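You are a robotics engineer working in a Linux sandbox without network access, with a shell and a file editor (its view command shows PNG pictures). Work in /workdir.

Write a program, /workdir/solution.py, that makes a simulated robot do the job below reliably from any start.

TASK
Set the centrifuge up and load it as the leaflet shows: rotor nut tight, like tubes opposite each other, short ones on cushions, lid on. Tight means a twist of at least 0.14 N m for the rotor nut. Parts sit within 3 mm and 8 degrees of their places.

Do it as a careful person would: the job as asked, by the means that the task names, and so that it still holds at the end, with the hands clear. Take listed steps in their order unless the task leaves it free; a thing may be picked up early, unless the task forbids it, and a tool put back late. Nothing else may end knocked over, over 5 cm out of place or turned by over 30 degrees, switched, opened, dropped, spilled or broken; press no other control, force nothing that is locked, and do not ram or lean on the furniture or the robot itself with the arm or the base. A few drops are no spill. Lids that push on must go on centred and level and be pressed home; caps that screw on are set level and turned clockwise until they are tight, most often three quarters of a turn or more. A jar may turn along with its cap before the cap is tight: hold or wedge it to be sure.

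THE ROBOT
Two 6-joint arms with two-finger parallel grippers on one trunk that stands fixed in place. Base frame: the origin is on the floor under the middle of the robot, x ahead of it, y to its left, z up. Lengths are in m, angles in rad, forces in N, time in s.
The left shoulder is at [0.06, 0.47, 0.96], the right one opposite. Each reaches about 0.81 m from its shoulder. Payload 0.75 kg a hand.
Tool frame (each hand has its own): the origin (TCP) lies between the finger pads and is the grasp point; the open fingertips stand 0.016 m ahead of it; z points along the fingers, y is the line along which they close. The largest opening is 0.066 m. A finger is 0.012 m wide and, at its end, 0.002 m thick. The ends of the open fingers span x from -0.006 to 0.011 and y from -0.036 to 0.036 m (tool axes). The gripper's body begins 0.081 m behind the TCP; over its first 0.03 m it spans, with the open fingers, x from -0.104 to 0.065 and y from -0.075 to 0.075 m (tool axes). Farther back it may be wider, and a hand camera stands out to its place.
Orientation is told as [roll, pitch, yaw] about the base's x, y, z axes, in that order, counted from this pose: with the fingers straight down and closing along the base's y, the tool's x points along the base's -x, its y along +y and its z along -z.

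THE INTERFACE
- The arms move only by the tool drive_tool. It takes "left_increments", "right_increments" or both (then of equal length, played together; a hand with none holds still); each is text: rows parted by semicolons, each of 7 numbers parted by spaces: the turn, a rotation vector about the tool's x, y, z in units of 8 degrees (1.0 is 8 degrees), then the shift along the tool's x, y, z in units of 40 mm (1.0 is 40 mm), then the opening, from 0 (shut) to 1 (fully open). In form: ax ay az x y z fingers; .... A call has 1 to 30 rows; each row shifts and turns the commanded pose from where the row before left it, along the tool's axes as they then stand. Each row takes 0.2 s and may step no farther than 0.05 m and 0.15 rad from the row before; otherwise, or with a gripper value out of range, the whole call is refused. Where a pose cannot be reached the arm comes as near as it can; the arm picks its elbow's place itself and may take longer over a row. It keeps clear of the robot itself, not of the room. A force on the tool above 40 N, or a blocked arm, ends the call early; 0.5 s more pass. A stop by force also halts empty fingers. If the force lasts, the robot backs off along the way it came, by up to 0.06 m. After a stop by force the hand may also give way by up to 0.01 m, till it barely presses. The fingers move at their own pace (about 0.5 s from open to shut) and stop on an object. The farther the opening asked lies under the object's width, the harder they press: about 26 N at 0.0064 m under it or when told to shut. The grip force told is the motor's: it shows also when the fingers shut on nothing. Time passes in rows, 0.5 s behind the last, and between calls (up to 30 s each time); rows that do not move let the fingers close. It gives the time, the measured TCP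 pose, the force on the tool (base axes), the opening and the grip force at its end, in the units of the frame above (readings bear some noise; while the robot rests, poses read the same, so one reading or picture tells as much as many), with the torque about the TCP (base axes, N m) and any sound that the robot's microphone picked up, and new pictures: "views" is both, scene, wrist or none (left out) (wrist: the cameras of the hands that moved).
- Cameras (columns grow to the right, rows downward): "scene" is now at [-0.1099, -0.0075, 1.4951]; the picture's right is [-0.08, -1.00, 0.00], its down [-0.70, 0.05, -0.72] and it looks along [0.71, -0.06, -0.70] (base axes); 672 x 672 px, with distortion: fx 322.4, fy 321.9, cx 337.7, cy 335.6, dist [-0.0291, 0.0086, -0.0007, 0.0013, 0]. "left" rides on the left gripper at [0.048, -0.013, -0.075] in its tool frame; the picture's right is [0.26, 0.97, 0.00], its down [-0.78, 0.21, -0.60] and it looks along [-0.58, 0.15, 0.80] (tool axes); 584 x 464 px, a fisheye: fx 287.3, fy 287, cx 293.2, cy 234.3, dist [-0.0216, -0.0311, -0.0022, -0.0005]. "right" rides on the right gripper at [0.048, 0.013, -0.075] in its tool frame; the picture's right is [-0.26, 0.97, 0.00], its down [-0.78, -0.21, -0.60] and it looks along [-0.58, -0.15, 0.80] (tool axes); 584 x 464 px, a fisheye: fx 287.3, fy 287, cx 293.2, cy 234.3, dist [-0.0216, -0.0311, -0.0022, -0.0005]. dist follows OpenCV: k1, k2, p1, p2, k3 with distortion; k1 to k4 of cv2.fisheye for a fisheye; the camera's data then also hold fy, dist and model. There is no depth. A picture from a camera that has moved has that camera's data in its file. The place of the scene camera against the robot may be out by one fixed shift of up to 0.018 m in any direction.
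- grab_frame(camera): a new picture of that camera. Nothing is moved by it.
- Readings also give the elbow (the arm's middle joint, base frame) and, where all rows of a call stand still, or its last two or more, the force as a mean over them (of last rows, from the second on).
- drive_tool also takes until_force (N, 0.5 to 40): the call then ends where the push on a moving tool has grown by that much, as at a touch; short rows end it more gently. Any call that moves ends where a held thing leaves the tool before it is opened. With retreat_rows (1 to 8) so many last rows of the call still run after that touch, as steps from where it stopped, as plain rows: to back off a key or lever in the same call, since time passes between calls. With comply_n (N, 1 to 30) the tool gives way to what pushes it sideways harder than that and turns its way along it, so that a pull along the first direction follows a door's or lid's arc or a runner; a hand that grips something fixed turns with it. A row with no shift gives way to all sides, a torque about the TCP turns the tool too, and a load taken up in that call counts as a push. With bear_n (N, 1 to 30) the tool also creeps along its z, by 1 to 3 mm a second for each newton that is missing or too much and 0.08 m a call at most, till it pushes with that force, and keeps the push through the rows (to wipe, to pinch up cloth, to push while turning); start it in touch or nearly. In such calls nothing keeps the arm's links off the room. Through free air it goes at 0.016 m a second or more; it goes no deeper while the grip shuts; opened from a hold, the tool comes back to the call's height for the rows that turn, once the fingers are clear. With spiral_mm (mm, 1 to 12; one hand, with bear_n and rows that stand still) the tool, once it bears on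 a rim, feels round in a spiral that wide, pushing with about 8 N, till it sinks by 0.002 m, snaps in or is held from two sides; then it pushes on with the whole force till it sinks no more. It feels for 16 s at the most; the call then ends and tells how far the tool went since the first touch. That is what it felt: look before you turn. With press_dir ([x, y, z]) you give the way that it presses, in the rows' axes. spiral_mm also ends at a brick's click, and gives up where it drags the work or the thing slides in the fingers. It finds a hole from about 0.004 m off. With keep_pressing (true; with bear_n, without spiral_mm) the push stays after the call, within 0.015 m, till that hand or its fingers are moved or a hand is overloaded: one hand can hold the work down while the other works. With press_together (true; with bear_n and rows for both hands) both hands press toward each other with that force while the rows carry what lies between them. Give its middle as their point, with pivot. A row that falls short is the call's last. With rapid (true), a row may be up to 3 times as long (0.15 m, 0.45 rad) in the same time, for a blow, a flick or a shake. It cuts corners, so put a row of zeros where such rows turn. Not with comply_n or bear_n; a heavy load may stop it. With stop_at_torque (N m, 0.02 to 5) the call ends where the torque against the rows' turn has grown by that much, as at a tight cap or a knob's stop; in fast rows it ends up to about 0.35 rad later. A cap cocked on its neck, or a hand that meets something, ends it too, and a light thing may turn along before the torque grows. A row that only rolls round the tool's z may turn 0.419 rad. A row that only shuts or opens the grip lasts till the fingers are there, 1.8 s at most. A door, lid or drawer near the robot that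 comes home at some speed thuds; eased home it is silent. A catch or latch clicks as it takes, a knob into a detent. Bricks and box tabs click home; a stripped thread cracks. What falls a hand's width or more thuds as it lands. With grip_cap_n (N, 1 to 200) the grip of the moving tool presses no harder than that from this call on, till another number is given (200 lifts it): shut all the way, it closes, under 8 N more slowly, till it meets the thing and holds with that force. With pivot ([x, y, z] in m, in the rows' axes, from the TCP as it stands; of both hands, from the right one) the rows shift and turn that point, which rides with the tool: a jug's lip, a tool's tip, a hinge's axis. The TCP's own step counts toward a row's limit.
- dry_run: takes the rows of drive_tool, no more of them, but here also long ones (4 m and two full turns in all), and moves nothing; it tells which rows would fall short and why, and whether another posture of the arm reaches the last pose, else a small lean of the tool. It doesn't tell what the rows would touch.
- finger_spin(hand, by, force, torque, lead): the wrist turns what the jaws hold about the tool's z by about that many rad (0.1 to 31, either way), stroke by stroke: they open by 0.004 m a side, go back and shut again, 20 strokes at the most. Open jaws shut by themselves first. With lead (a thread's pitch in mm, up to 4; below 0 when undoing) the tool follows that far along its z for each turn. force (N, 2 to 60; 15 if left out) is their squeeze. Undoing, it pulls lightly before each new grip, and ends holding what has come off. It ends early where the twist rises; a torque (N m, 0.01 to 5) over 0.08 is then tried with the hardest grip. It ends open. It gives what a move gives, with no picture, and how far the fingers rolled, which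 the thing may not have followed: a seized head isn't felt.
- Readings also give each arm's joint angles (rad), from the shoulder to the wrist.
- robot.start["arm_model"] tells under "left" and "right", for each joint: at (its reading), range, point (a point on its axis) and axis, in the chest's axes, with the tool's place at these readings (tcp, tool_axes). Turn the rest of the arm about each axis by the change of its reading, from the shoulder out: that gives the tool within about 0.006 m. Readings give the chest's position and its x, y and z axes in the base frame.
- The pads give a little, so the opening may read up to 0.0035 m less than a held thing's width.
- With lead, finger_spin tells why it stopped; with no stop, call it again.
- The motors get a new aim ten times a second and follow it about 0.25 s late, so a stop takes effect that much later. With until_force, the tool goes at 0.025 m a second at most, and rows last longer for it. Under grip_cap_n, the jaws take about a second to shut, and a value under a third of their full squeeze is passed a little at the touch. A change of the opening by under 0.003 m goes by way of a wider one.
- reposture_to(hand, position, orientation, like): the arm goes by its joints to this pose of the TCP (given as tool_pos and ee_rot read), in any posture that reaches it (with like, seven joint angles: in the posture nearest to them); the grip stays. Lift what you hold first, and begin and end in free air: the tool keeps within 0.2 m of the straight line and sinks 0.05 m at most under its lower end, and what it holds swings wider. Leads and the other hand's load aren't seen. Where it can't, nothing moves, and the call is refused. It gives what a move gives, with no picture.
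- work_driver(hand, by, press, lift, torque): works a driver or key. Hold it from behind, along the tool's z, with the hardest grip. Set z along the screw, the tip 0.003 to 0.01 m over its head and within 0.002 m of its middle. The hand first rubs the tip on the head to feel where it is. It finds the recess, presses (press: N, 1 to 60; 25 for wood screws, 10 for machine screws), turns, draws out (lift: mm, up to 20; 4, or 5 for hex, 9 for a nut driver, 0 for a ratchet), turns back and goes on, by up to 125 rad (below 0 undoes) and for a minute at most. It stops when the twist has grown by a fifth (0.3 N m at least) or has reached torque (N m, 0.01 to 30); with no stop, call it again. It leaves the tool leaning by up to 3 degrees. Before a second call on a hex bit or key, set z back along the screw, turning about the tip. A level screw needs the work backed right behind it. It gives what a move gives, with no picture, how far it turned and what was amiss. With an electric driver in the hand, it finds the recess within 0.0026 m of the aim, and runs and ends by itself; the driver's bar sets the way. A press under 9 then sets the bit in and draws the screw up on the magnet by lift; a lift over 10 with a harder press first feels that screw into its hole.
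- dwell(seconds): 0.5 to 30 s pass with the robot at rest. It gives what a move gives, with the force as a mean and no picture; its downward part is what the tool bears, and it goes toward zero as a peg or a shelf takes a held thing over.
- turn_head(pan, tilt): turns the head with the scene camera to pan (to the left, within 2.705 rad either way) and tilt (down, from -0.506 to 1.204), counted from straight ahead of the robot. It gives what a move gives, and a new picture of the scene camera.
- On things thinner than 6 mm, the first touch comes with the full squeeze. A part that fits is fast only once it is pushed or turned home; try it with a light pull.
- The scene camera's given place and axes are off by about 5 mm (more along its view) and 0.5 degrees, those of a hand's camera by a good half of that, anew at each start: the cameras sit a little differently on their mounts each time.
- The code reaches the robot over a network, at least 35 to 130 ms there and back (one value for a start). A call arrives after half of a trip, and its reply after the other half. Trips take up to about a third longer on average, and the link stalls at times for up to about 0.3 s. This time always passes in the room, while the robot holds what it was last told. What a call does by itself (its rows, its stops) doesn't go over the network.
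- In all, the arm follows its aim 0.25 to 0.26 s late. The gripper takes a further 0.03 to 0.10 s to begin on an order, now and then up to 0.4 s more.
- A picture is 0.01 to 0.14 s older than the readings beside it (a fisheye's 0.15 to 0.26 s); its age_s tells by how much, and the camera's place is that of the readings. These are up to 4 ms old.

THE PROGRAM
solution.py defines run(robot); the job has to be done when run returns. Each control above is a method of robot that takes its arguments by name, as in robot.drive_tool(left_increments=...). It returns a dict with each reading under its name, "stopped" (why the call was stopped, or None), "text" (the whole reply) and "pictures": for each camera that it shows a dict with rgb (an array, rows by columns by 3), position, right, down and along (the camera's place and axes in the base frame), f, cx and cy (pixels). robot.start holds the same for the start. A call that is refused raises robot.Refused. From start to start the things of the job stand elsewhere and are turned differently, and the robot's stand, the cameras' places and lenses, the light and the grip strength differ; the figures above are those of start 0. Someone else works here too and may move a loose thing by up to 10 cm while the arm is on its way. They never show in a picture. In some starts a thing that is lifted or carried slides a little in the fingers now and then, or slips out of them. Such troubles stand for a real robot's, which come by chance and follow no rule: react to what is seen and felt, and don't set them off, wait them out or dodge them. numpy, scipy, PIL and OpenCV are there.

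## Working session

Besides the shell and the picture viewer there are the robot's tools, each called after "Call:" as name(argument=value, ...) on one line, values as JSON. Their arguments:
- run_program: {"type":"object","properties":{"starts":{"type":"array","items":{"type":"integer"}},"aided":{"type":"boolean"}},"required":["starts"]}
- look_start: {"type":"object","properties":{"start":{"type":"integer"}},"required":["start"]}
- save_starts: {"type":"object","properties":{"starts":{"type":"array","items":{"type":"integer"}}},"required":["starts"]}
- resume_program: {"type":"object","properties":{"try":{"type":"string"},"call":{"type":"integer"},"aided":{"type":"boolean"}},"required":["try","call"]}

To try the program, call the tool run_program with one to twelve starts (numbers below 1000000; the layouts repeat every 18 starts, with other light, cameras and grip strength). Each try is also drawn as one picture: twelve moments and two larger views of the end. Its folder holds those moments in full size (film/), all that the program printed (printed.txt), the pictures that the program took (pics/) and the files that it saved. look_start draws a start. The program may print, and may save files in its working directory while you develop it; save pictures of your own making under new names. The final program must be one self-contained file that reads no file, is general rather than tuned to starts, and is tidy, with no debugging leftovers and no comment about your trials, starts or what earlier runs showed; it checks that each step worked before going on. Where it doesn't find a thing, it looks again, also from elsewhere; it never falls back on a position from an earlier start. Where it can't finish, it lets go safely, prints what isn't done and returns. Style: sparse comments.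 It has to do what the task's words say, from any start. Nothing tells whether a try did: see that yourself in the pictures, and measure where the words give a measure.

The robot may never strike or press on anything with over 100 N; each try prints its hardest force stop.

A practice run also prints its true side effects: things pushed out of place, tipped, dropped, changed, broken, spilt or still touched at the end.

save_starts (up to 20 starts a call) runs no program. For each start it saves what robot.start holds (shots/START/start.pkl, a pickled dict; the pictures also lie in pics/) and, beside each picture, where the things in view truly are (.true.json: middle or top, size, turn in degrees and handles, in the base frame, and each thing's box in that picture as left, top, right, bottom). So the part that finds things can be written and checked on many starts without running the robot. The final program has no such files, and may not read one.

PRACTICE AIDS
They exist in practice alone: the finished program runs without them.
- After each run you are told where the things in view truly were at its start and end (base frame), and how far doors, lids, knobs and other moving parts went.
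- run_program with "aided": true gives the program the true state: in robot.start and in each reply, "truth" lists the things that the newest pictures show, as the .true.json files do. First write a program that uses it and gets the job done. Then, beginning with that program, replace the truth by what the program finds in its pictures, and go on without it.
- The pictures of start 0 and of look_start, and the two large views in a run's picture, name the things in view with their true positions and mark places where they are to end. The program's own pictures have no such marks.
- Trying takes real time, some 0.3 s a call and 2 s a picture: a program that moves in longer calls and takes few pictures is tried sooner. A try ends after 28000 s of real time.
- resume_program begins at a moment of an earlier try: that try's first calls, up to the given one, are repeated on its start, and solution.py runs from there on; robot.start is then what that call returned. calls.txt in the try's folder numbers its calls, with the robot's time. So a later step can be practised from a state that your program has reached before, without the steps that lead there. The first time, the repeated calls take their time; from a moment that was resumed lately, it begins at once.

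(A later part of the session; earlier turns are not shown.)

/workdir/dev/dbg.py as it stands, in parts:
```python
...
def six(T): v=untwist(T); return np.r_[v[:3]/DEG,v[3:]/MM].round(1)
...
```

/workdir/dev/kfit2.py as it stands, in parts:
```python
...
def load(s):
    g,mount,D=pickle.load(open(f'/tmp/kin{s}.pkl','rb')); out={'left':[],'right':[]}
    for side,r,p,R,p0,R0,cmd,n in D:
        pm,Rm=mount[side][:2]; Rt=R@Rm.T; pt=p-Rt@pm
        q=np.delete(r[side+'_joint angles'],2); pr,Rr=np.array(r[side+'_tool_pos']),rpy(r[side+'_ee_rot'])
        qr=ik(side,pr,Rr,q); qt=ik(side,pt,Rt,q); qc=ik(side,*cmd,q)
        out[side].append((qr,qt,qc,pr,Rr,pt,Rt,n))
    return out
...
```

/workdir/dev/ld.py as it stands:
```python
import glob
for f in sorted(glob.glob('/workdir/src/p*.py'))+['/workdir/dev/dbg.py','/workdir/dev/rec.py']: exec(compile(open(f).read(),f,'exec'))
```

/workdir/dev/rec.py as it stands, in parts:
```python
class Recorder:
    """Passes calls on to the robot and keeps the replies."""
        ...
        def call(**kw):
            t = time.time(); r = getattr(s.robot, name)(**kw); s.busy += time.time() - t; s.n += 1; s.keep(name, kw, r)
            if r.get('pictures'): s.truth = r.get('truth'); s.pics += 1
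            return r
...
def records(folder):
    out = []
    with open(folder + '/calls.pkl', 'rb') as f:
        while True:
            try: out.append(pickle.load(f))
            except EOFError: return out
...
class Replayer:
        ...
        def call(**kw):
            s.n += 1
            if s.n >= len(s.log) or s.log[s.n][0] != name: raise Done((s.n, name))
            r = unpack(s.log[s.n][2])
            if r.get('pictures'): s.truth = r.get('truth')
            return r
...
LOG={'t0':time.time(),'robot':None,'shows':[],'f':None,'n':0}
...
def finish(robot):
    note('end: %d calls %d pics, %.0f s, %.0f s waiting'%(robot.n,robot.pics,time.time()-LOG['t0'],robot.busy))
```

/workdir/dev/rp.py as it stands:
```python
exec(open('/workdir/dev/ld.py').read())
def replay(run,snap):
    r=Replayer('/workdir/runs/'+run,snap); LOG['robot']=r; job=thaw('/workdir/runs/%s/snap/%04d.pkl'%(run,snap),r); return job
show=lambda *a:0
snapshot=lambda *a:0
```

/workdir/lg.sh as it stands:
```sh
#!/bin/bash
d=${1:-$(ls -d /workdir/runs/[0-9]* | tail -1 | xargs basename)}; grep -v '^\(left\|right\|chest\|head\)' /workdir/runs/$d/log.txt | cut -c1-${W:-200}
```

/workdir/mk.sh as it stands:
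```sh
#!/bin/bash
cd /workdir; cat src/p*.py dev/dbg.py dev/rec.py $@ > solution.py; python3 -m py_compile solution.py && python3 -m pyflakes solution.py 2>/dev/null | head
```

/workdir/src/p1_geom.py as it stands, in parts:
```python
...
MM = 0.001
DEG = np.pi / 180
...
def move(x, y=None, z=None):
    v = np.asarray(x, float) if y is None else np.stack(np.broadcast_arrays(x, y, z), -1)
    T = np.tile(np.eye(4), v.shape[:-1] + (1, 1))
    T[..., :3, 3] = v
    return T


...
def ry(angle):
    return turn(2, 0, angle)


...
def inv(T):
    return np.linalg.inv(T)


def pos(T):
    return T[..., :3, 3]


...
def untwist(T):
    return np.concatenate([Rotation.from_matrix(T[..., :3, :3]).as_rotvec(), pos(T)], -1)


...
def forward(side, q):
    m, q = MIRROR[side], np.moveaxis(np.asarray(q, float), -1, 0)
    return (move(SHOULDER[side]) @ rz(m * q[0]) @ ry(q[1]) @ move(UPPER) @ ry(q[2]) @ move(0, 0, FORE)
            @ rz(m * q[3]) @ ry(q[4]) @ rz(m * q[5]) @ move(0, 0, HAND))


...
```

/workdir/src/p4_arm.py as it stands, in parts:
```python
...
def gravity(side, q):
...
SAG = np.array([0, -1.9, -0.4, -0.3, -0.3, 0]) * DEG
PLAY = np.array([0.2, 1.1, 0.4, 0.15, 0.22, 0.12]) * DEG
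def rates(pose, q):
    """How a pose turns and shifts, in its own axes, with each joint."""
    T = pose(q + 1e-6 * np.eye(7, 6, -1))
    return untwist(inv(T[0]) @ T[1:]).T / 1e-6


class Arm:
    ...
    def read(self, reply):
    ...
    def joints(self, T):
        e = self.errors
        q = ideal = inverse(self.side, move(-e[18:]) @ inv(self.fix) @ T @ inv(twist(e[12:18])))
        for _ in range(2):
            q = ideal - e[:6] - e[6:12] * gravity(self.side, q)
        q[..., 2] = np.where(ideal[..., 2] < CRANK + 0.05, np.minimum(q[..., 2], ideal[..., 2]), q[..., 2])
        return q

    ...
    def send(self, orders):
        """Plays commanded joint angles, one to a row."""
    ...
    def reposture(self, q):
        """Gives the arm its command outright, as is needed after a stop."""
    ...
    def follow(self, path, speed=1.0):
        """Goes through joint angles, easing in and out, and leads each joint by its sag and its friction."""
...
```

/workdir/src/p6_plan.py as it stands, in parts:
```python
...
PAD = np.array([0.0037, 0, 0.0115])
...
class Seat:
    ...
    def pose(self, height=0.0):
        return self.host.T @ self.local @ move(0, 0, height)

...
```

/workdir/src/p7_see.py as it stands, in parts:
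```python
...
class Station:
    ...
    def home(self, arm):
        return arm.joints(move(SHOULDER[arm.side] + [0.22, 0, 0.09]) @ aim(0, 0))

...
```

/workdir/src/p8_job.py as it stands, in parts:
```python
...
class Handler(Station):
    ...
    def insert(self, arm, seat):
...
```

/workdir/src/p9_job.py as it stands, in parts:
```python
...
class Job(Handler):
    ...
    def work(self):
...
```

```bash
cd /workdir; cat > dev/x10a.py <<'EOF'
import pickle,glob,numpy as np,sys
np.set_printoptions(linewidth=200,suppress=True,precision=2)
for f in sorted(glob.glob('/workdir/runs/%s*/x10.pkl'%sys.argv[1])):
  out=pickle.load(open(f,'rb')); print(f)
  for name in dict.fromkeys(o[0] for o in out):
    O=[o for o in out if o[0]==name][1:]
    for k in range(len(O[0][3])):
        e=np.degrees([o[3][k]-o[1] for o in O]); p=np.array([o[4][k] for o in O])*1000
        print(name,k,'joint mean',e.mean(0),'sd',e.std(0),'xyz mean',p.mean(0),'sd',p.std(0), 'moved', np.degrees([o[3][k]-o[3][max(k-1,0)] for o in O]).std(0))
EOF
python3 dev/x10a.py 026
```

```text
/workdir/runs/026_start4/x10.pkl
A 0 joint mean [-0.07 -0.01  0.23  0.05 -0.13 -0.15] sd [0.09 0.17 0.22 0.14 0.18 0.14] xyz mean [ 0.02  0.7  -1.16] sd [1.03 0.6  1.3 ] moved [0. 0. 0. 0. 0. 0.]
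A 1 joint mean [-0.05  0.01  0.26  0.06 -0.18 -0.15] sd [0.09 0.16 0.25 0.13 0.21 0.14] xyz mean [-0.09  0.61 -1.5 ] sd [1.01 0.62 1.25] moved [0.02 0.05 0.08 0.04 0.06 0.03]
A 2 joint mean [-0.05  0.02  0.28  0.06 -0.19 -0.15] sd [0.09 0.16 0.26 0.12 0.21 0.14] xyz mean [-0.14  0.62 -1.61] sd [1.   0.64 1.26] moved [0.01 0.02 0.04 0.02 0.03 0.01]
A 3 joint mean [-0.05  0.02  0.31  0.06 -0.2  -0.15] sd [0.1  0.15 0.29 0.12 0.21 0.14] xyz mean [-0.23  0.68 -1.84] sd [1.08 0.76 1.36] moved [0.01 0.06 0.06 0.01 0.04 0.01]
B 0 joint mean [-0.01  0.05  0.06  0.01 -0.   -0.12] sd [0.09 0.09 0.27 0.11 0.22 0.11] xyz mean [-0.2   0.26 -0.86] sd [0.66 0.76 0.89] moved [0. 0. 0. 0. 0. 0.]
B 1 joint mean [-0.    0.06  0.08  0.01 -0.02 -0.11] sd [0.1  0.08 0.27 0.11 0.21 0.12] xyz mean [-0.23  0.26 -0.98] sd [0.75 0.75 1.01] moved [0.01 0.03 0.05 0.01 0.03 0.02]
C 0 joint mean [ 0.01 -0.16  0.31  0.03 -0.26 -0.02] sd [0.05 0.18 0.17 0.07 0.12 0.1 ] xyz mean [-0.37  0.17 -0.13] sd [0.6  0.6  1.69] moved [0. 0. 0. 0. 0. 0.]
C 1 joint mean [ 0.01 -0.17  0.31  0.03 -0.25 -0.02] sd [0.05 0.17 0.16 0.07 0.12 0.1 ] xyz mean [-0.37  0.18 -0.09] sd [0.54 0.56 1.69] moved [0.   0.01 0.04 0.   0.03 0.  ]
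D 0 joint mean [-0.04  0.13  0.49  0.1  -0.22 -0.15] sd [0.1  0.15 0.21 0.07 0.18 0.19] xyz mean [-0.91  1.14 -3.89] sd [1.   0.59 0.92] moved [0. 0. 0. 0. 0. 0.]
D 1 joint mean [-0.04  0.12  0.47  0.1  -0.22 -0.15] sd [0.1  0.15 0.2  0.07 0.18 0.19] xyz mean [-0.84  1.09 -3.68] sd [0.94 0.6  0.94] moved [0.   0.01 0.03 0.   0.02 0.01]
E 0 joint mean [ 0.06  0.2   0.47  0.07 -0.29 -0.06] sd [0.12 0.28 0.56 0.07 0.3  0.15] xyz mean [-1.36  0.41 -4.31] sd [1.36 1.41 2.29] moved [0. 0. 0. 0. 0. 0.]
E 1 joint mean [ 0.06  0.18  0.47  0.06 -0.3  -0.06] sd [0.12 0.26 0.51 0.07 0.28 0.14] xyz mean [-1.32  0.35 -4.15] sd [1.27 1.32 2.18] moved [0.01 0.02 0.06 0.02 0.04 0.01]
```

```bash
cd /workdir; export OMP_NUM_THREADS=1 OPENBLAS_NUM_THREADS=1; cat > /tmp/t.py <<'EOF'
exec(open('/workdir/dev/rp.py').read())
note=lambda *a:0
old=Arm.nudge; D=[]
def nudge(s,point,goal,leeway):
    r=old(s,point,goal,leeway)
    T=forward(s.side,s.q); J=rates(lambda q:forward(s.side,q),s.q); R=T[:3,:3]
    tau=J.T@np.r_[R.T@s.torque,R.T@s.force]
    D.append((LOG['robot'].n,(s.order-s.q-SAG*gravity(s.side,s.q))/DEG,tau,six(inv(T)@forward(s.side,s.order-SAG*gravity(s.side,s.q)))))
    return r
Arm.nudge=nudge
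job=replay('025_start4',90)
try: job.work()
except (Done,ValueError): pass
for n,d,t,e in D:
    if 140<n<170: print(n,d,t)
d=np.array([x[1] for x in D]); t=np.array([x[2] for x in D])
for j in range(6): print(j,np.corrcoef(d[:,j],t[:,j])[0,1].round(2),np.polyfit(d[:,j],t[:,j],1),t[:,j].std())
EOF
python3 /tmp/t.py | tail -36
```

```text
the damper ring does not sit right
the damper ring does not sit right
the centrifuge was lost from sight
141 [ 0.01 -1.27  0.66  0.02 -0.54  0.05] [ 0.45  0.22 -1.04  0.12 -0.79 -0.01]
142 [ 0.04 -1.26  0.92  0.22 -0.68 -0.13] [ 0.2  -0.42 -1.59  0.08 -0.96 -0.01]
143 [ 0.03 -1.21  0.4   0.06 -0.04 -0.18] [-0.18 -0.3  -1.87 -0.06 -1.2  -0.02]
144 [ 0.04 -1.18  0.39  0.01 -0.02 -0.31] [ 0.76 -0.7  -2.27  0.24 -1.33 -0.03]
145 [ 0.1  -1.19  1.01 -0.02 -0.7  -0.3 ] [ 0.03 -0.05 -1.17  0.07 -0.78  0.05]
146 [ 0.12 -1.18  0.7   0.04 -0.26 -0.35] [ 0.07 -0.27 -1.66  0.01 -1.04  0.02]
147 [ 0.15 -1.14  0.66 -0.18 -0.18  0.14] [-0.14 -0.65 -2.08 -0.06 -1.24 -0.02]
148 [ 0.16 -1.12  0.72 -0.22 -0.28  0.12] [ 0.34  0.37 -1.04  0.11 -0.91 -0.02]
149 [ 0.22 -1.09  0.79 -0.22 -0.52  0.07] [ 0.03 -0.04 -1.03  0.07 -0.73  0.01]
154 [ 0.31 -1.35  1.11  0.07 -0.79 -0.16] [-0.57  0.05 -1.26 -0.13 -0.86  0.01]
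155 [ 0.17 -1.33  1.24  0.22 -0.65 -0.27] [ 0.01 -0.45 -2.03  0.07 -1.24  0.01]
156 [ 0.17 -1.29  0.68  0.05 -0.14 -0.07] [-0.28 -0.34 -1.86 -0.02 -1.16  0.03]
157 [ 0.17 -1.28  0.67 -0.19 -0.26  0.22] [ 0.3   0.12 -1.11  0.06 -0.83 -0.02]
158 [ 0.18 -1.27  0.56 -0.09 -0.18  0.11] [-0.36 -0.3  -1.88 -0.09 -1.18 -0.01]
159 [ 0.17 -1.22  0.5  -0.03 -0.21  0.02] [-0.08  0.17 -1.2  -0.03 -0.84 -0.02]
160 [ 0.17 -1.19  0.45 -0.03 -0.28  0.02] [-0.14  0.31 -1.23 -0.03 -0.9  -0.  ]
161 [ 0.16 -1.19  0.45 -0.03 -0.4  -0.1 ] [-0.08  0.62 -0.61  0.01 -0.64  0.01]
162 [ 0.17 -1.14  0.41 -0.03 -0.48 -0.2 ] [-0.26  0.21 -0.82 -0.03 -0.61  0.01]
163 [ 0.18 -1.14  0.42  0.11 -0.59 -0.28] [-0.6   0.64 -0.48 -0.13 -0.49 -0.  ]
164 [ 0.15 -1.11  0.35  0.31 -0.01 -0.41] [-0.13 -0.19 -1.56 -0.09 -0.97 -0.06]
165 [ 0.14 -1.1   0.22 -0.08  0.35  0.26] [-0.34  0.41 -0.77 -0.1  -0.79 -0.  ]
166 [ 0.13 -1.08  0.21 -0.04  0.16  0.13] [-0.01  0.22 -0.54  0.03 -0.59 -0.  ]
167 [ 0.12 -1.01  0.2  -0.04 -0.17  0.18] [-0.32  1.09  0.38 -0.11 -0.2   0.02]
168 [ 0.15 -0.95  0.22  0.22 -0.2  -0.38] [-0.18  0.32 -0.82 -0.05 -0.59 -0.01]
0 -0.25 [-0.5   0.03] 0.28797107946682055
1 -0.34 [-0.26 -0.26] 0.7374295123724004
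2 -0.66 [-1.65 -0.  ] 1.1630326954126617
3 -0.09 [-0.06 -0.  ] 0.09832712874572087
4 0.25 [ 0.51 -0.06] 0.7369473842002647
5 0.02 [0. 0.] 0.022446575993796732
```

```bash
cd /workdir; cat > dev/x10.py <<'EOF'
def run(robot):
    robot = Recorder(robot); LOG['robot']=robot; job = Job(robot); arm=job.arms[0]; out=[]; rng=np.random.default_rng(1)
    for a in job.arms: a.reposture(job.home(a))
    def rep(o):
        T=forward(arm.side,o)@ry(np.pi); arm.order=o
        return arm.call('reposture_to',hand=arm.side,position=pos(T).tolist(),like=np.insert(o,2,0).tolist(),orientation=Rotation.from_matrix(T[:3,:3]).as_euler('xyz').tolist())
    for name,q0 in (('R',[0.87,0.5,1.13,0.1,1.34,-0.13]),('S',[0.8,0.4,1.5,0.3,0.9,0.4]),('B',[0.8,0.4,1.5,0.3,0.9,0.4])):
        q0=np.array(q0); arm.follow([q0-[0,0.05,0.05,0,0,0]]); arm.follow([q0]); T0=arm.pose(); sign=np.ones(6)
        for i in range(18):
            goal=move(rng.normal(0,0.7*MM),rng.normal(0,0.7*MM),-0.004*(i+1))@T0; q=arm.joints(goal); base=q+SAG*gravity(arm.side,q); qb=arm.q.copy()
            sign=np.where(abs(q-arm.q)>0.03*DEG,np.sign(q-arm.q),sign); o=base+sign*PLAY
            if name=='B': arm.send(list(np.linspace(arm.order,o,4)[1:])+[o,o])
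            else: r=rep(o); note(name,r['clock'],sign,(q-qb)/DEG,(arm.q-q)/DEG)
            qs=[arm.q.copy()]
            if i%6==5: arm.call('dwell',seconds=1); note('   then',(arm.q-qs[0])/DEG)
            out.append((name,q,qb,qs,[pos(arm.pose(x)@move(PAD))-pos(goal@move(PAD)) for x in qs]))
    pickle.dump(out,open('x10.pkl','wb')); finish(robot)
EOF
./mk.sh dev/x10.py
```

```text
(no output)
```

Call:
run_program(starts=[4], aided=true)

```text
start 4: the program ran to its end; ended at 87 s after 71 calls; force stops 0; side effects: none; picture: runs/027_start4/film.png
truly, at the start (base frame, m): centrifuge middle [0.415, 0.069, 0.794], turned -87.0 degrees; damper ring middle [0.4, 0.561, 0.745], turned -174.0 degrees; rotor middle [0.449, 0.376, 0.767], turned 175.0 degrees; tube sleeve middle [0.653, 0.302, 0.773], turned 148.0 degrees; yellow-capped tube middle [0.563, -0.148, 0.785], turned -89.0 degrees; tube sleeve middle [0.763, 0.432, 0.773], turned -41.0 degrees; purple-capped tube middle [0.565, -0.268, 0.785], turned -89.0 degrees; tube sleeve middle [0.639, 0.18, 0.773], turned -163.0 degrees; tube cushion middle [0.293, 0.425, 0.754], turned 20.0 degrees; short green-capped tube middle [0.627, -0.286, 0.771], turned 33.0 degrees; tube sleeve middle [0.651, -0.016, 0.773], turned 33.0 degrees; yellow-capped tube middle [0.564, -0.228, 0.785], turned -89.0 degrees; tube sleeve middle [0.269, 0.373, 0.773], turned -163.0 degrees; purple-capped tube middle [0.563, -0.188, 0.785], turned -89.0 degrees; tube sleeve middle [0.661, 0.356, 0.773], turned 130.0 degrees; tube cushion middle [0.469, 0.22, 0.75], turned -77.0 degrees
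truly, at the end (base frame, m): centrifuge middle [0.415, 0.069, 0.794], turned -87.0 degrees; damper ring middle [0.4, 0.561, 0.745], turned -174.0 degrees; rotor middle [0.449, 0.376, 0.767], turned 175.0 degrees; tube sleeve middle [0.653, 0.302, 0.773], turned 148.0 degrees; yellow-capped tube middle [0.563, -0.148, 0.785], turned -89.0 degrees; tube sleeve middle [0.763, 0.432, 0.773], turned -41.0 degrees; purple-capped tube middle [0.565, -0.268, 0.785], turned -89.0 degrees; tube sleeve middle [0.639, 0.18, 0.773], turned -163.0 degrees; tube cushion middle [0.293, 0.425, 0.754], turned 20.0 degrees; short green-capped tube middle [0.627, -0.286, 0.771], turned 33.0 degrees; tube sleeve middle [0.651, -0.016, 0.773], turned 33.0 degrees; yellow-capped tube middle [0.564, -0.228, 0.785], turned -89.0 degrees; tube sleeve middle [0.269, 0.373, 0.773], turned -163.0 degrees; purple-capped tube middle [0.563, -0.188, 0.785], turned -89.0 degrees; tube sleeve middle [0.661, 0.356, 0.773], turned 130.0 degrees; tube cushion middle [0.469, 0.22, 0.75], turned -77.0 degrees
```

```bash
cd /workdir; python3 dev/x10a.py 027; ./lg.sh | sed 's/  */ /g'
```

```text
/workdir/runs/027_start4/x10.pkl
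R 0 joint mean [-0.   -0.01  0.01 -0.01 -0.02 -0.07] sd [0.07 0.12 0.18 0.13 0.18 0.09] xyz mean [0.09 0.03 0.07] sd [0.49 0.23 0.58] moved [0. 0. 0. 0. 0. 0.]
S 0 joint mean [ 0.01  0.07 -0.14 -0.05  0.18  0.07] sd [0.05 0.09 0.17 0.16 0.21 0.17] xyz mean [-0.1 -0.1 -0. ] sd [0.39 0.37 0.38] moved [0. 0. 0. 0. 0. 0.]
B 0 joint mean [-0.01  0.1  -0.05  0.02  0.1   0.04] sd [0.1  0.13 0.22 0.2  0.29 0.19] xyz mean [-0.11  0.11 -0.71] sd [0.8  0.5  0.66] moved [0. 0. 0. 0. 0. 0.]
 5 6 R 9.5 [-1. 1. 1. 1. -1. -1.] [-0.06 0. 0.76 0.03 -0.75 -0.14] [-0.05 0.18 -0.34 0.07 0.31 -0.09]
 6 7 R 10.3 [ 1. 1. 1. -1. -1. 1.] [ 0.16 0.16 0.56 -0.08 -0.87 0.15] [ 0. -0.15 0.16 -0.04 -0.14 -0.13]
 7 8 R 11.1 [-1. 1. 1. 1. -1. -1.] [-0.13 0.09 0.71 0.08 -0.65 -0.09] [ 0.09 -0.05 0.08 -0.08 -0.08 -0.03]
 8 8 R 11.9 [-1. 1. 1. 1. -1. 1.] [-0. -0.01 0.79 0.09 -0.73 0.03] [-0.04 0.04 -0.12 -0.03 0.02 -0.04]
 9 9 R 12.7 [-1. 1. 1. 1. -1. -1.] [-0. 0.2 0.5 0.05 -0.63 -0.07] [-0.03 -0.11 0.14 0.1 -0.09 -0.11]
 10 10 R 13.5 [ 1. 1. 1. -1. -1. 1.] [ 0.03 0.17 0.54 -0.08 -0.64 0.04] [-0.02 -0.07 0.15 0.08 -0.1 -0.08]
 11 11 then [-0.01 0.04 0.11 -0. -0.14 -0.01]
 12 11 R 15.8 [ 1. 1. 1. -1. -1. 1.] [ 0.11 0.17 0.29 -0.07 -0.45 0.1 ] [-0.12 0.02 -0. 0.08 -0.08 -0.05]
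 13 12 R 16.6 [ 1. 1. 1. -1. -1. -1.] [ 0.06 0.06 0.65 -0.05 -0.64 -0.09] [ 0.1 0.14 -0.37 -0.34 0.37 0.1 ]
 14 13 R 17.4 [-1. 1. 1. 1. -1. -1.] [-0.08 0.16 0.64 0.36 -0.94 -0.15] [ 0.06 0.18 -0.33 -0.21 0.35 -0.03]
 15 13 R 18.2 [-1. -1. 1. 1. -1. -1.] [-0.01 -0.1 0.98 0.23 -1.08 -0. ] [-0.11 0.1 -0.16 0.12 0.17 -0.25]
 16 14 R 19.0 [ 1. 1. 1. -1. -1. 1.] [ 0.06 0.15 0.53 -0.08 -0.78 0.13] [ 0.05 -0.12 0.08 -0.02 -0.1 -0.04]
 17 15 R 19.8 [-1. 1. 1. 1. -1. -1.] [-0.19 0.28 0.44 0.07 -0.56 -0.18] [ 0.06 -0.13 0.19 -0.11 -0.24 -0.03]
 18 16 then [-0.04 0.03 0.08 0.02 0.01 -0.08]
 19 16 R 22.2 [ 1. 1. 1. 1. -1. 1.] [ 0.38 0.23 0.3 0.04 -0.49 0.45] [ 0.03 -0.04 -0.02 0.09 0.01 -0.1 ]
 20 17 R 22.9 [-1. 1. 1. 1. -1. -1.] [-0.27 0.31 0.35 -0.02 -0.58 -0.22] [-0.03 -0.12 0.13 0.07 -0.05 -0.17]
 21 18 R 23.7 [-1. 1. 1. -1. -1. 1.] [-0.02 0.28 0.37 -0.03 -0.61 0.04] [-0.1 -0.09 0.15 -0.06 -0.35 -0.04]
 22 19 R 24.5 [ 1. 1. -1. 1. -1. -1.] [ 0.06 0.62 -0.26 0.09 -0.06 -0.06] [ 0.08 -0.03 0.23 -0.1 -0.18 0.09]
 23 19 R 25.4 [-1. -1. 1. 1. -1. -1.] [-0.09 -0.32 1.16 0.16 -0.85 -0.22] [-0.06 0.31 -0.2 0.19 0.13 -0.2 ]
 24 20 R 26.2 [ 1. 1. 1. -1. -1. 1.] [ 0.07 0.16 0.2 -0.17 -0.6 0.15] [-0.01 -0.06 0.02 -0.01 0.02 -0.08]
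 25 21 then [ 0.03 0.02 0.14 0. -0.08 0.01]
 28 25 S 32.2 [ 1. 1. 1. 1. -1. -1.] [ 0.13 0.36 0.23 0.09 -0.6 -0.07] [ 0.06 0.14 -0.19 -0.1 0.32 0.12]
 29 25 S 33.0 [-1. 1. 1. 1. -1. -1.] [-0.21 0.03 0.74 0.33 -0.95 -0.57] [ 0. 0.24 -0.45 -0.15 0.54 0.05]
 30 26 S 33.8 [ 1. 1. 1. 1. -1. -1.] [ 0.14 -0.02 0.91 0.27 -1.23 -0.16] [ 0.08 0.16 -0.3 -0.21 0.29 0.18]
 31 26 S 34.6 [-1. 1. 1. 1. -1. -1.] [-0.14 0.24 0.46 0.38 -0.81 -0.48] [-0.03 0.21 -0.41 0.07 0.53 -0.08]
 32 27 S 35.4 [-1. 1. 1. 1. -1. -1.] [-0.04 -0.02 0.92 0.15 -1.18 -0.28] [-0.02 0.08 -0.16 -0.25 0.1 0.27]
 33 28 S 36.1 [ 1. 1. 1. 1. -1. -1.] [ 0.05 0.28 0.39 0.41 -0.68 -0.49] [ 0.06 -0.03 0.02 -0.09 -0.05 0.3 ]
 34 29 then [ 0.01 0.12 0.06 0.38 -0.02 -0.48]
 35 29 S 38.5 [-1. 1. 1. -1. -1. -1.] [-0.19 0.14 0.38 -0.04 -0.55 -0.25] [ 0.08 0.11 -0.24 -0.36 0.28 0.11]
 36 30 S 39.3 [ 1. 1. 1. 1. -1. -1.] [ 0.04 0.33 0.35 0.47 -0.84 -0.2 ] [ 0.05 0.1 -0.26 -0.26 0.52 0.33]
 37 31 S 40.1 [-1. 1. 1. 1. -1. -1.] [-0.1 0.23 0.55 0.47 -1.09 -0.66] [-0.02 0.16 -0.37 -0.13 0.35 -0.03]
 38 31 S 40.9 [ 1. 1. 1. 1. -1. -1.] [ 0.04 0.23 0.56 0.31 -0.91 -0.2 ] [ 0.05 0.01 -0.09 -0.03 0.15 0.19]
 39 32 S 41.6 [-1. 1. 1. 1. -1. -1.] [-0.12 0.23 0.53 0.28 -0.78 -0.59] [-0.02 0. -0.11 0.14 0.29 -0.31]
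 40 33 S 42.4 [ 1. 1. 1. 1. -1. 1.] [ 0.18 0.18 0.65 0.04 -1.02 0.15] [ 0.07 -0.01 -0.07 -0.06 0.01 -0.11]
 41 33 then [ 0. 0.07 0.03 0.01 0.02 -0.04]
 42 34 S 44.8 [-1. 1. 1. 1. -1. -1.] [-0.19 0.34 0.21 0.31 -0.53 -0.27] [ 0.02 -0.02 -0.03 0.06 0.11 0.04]
 43 35 S 45.6 [ 1. 1. 1. 1. -1. -1.] [ 0.13 0.41 0.24 0.09 -0.71 -0.15] [ 0.04 0.09 0. 0.03 -0.11 0.07]
 44 35 S 46.4 [-1. 1. 1. 1. -1. -1.] [-0.15 0.31 0.17 0.23 -0.4 -0.5 ] [-0.01 0.04 -0.02 0.18 0.02 0.01]
 45 36 S 47.2 [-1. 1. 1. 1. -1. -1.] [-0.07 0.23 0.43 0.11 -0.64 -0.46] [-0.05 -0.02 -0.04 0.15 0.12 0.03]
 46 37 S 47.9 [ 1. 1. 1. 1. -1. -1.] [ 0.2 0.28 0.46 0.05 -0.8 -0.21] [ 0. -0. -0. -0.05 -0.07 0.24]
 47 38 S 48.7 [-1. 1. -1. 1. -1. -1.] [-0.15 0.66 -0.27 0.27 -0.25 -0.64] [-0.07 -0.02 0.23 0.17 0.03 -0.13]
 48 39 then [-0.03 0.07 -0.14 -0.01 0.01 0.05]
 57 48 then [-0.01 0.04 0.09 0.03 -0. -0.01]
 64 56 then [-0. 0.04 -0.08 -0.03 -0.01 -0.01]
 71 63 then [ 0.05 0.17 0. 0.15 -0.03 0.11]
 71 63 end: 71 calls 0 pics, 64 s, 63 s waiting
```

```bash
cd /workdir; export OMP_NUM_THREADS=1 OPENBLAS_NUM_THREADS=1; cat > /tmp/t.py <<'EOF'
exec(open('/workdir/dev/ld.py').read())
R=records('runs/027_start4'); E=[]
for n,(name,kw,r) in enumerate(R):
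    if 'left_tool_pos' not in r: continue
    T=move(r['left_tool_pos']); T[:3,:3]=Rotation.from_euler('xyz',r['left_ee_rot']).as_matrix(); q=np.delete(r['left_joint angles'],2)
    v=untwist(inv(forward('left',q))@T@ry(np.pi)); E.append(np.r_[v[:3]/DEG,v[3:]/MM])
    if 9<=n<=12 or 32<=n<=35: print(n,name,['%.4f'%x for x in r['left_tool_pos']],['%.3f'%x for x in r['left_ee_rot']],['%.3f'%x for x in q], '| right',['%.4f'%x for x in r['right_tool_pos']],['%.3f'%x for x in r['right_ee_rot']])
print(np.mean(E,0),np.std(E,0))
print(R[10][2]['text'][:900])
EOF
python3 /tmp/t.py | tr -d "'"
```

```text
9 reposture_to [0.3869, 0.0565, 0.9608] [-0.077, -0.183, -0.978] [0.866, 0.496, 1.206, 0.101, 1.267, -0.143] | right [0.2810, -0.4697, 1.0476] [0.000, 0.014, -0.004]
10 reposture_to [0.3867, 0.0567, 0.9563] [-0.077, -0.183, -0.978] [0.866, 0.497, 1.218, 0.101, 1.255, -0.143] | right [0.2809, -0.4697, 1.0477] [0.000, 0.014, -0.004]
11 dwell [0.3868, 0.0567, 0.9554] [-0.077, -0.183, -0.978] [0.866, 0.497, 1.220, 0.101, 1.253, -0.143] | right [0.2809, -0.4697, 1.0477] [0.000, 0.014, -0.004]
12 reposture_to [0.3872, 0.0563, 0.9524] [-0.077, -0.183, -0.975] [0.866, 0.501, 1.225, 0.101, 1.243, -0.143] | right [0.2808, -0.4697, 1.0477] [0.000, 0.014, -0.004]
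32 reposture_to [0.3927, 0.0644, 0.9138] [-0.391, -0.173, -0.213] [0.796, 0.421, 1.539, 0.314, 0.846, 0.379] | right [0.2806, -0.4698, 1.0481] [0.002, 0.009, -0.005]
33 reposture_to [0.3918, 0.0634, 0.9100] [-0.394, -0.173, -0.211] [0.798, 0.424, 1.546, 0.319, 0.834, 0.375] | right [0.2805, -0.4698, 1.0481] [0.002, 0.009, -0.005]
34 dwell [0.3909, 0.0629, 0.9089] [-0.396, -0.171, -0.216] [0.798, 0.428, 1.548, 0.326, 0.834, 0.367] | right [0.2805, -0.4698, 1.0482] [0.002, 0.009, -0.005]
35 reposture_to [0.3924, 0.0645, 0.9057] [-0.389, -0.173, -0.220] [0.796, 0.431, 1.550, 0.319, 0.829, 0.365] | right [0.2805, -0.4698, 1.0482] [0.002, 0.009, -0.005]
[-0.   -0.03 -0.05 -0.04  0.01  0.08] [0.06 0.06 0.06 0.28 0.36 0.31]
clock: 13.5
left_tool_pos: [0.3867, 0.0567, 0.9563]
left_ee_rot: [-0.077, -0.183, -0.978]
left_ft_force: [1.0, -0.8, 1.7]
left_wrist_torque: [0.14, 0.1, -0.03]
left_opening: 0.0661
left_gripper_force: 0.1
left_joint angles: [0.866, 0.497, 0.0, 1.218, 0.101, 1.255, -0.143]
left_elbow: [0.1911, 0.321, 1.1943]
right_tool_pos: [0.2809, -0.4697, 1.0477]
right_ee_rot: [0.0, 0.014, -0.004]
right_ft_force: [2.7, 0.2, -0.2]
right_wrist_torque: [0.01, 0.06, 0.02]
right_opening: 0.066
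right_gripper_force: 0.0
right_joint angles: [0.0, -0.447, 0.0, 2.047, 0.0, 1.555, 0.003]
right_elbow: [-0.0163, -0.4692, 1.2549]
chest position: [-0.0001, 0.0001, 0.9601]
chest axes: [[1.0, 0.0, 0.0], [0.0, 1.0, 0.0], [0.0, 0.0, 1.0]]
head pan, tilt: [0.192, 0.925]
```

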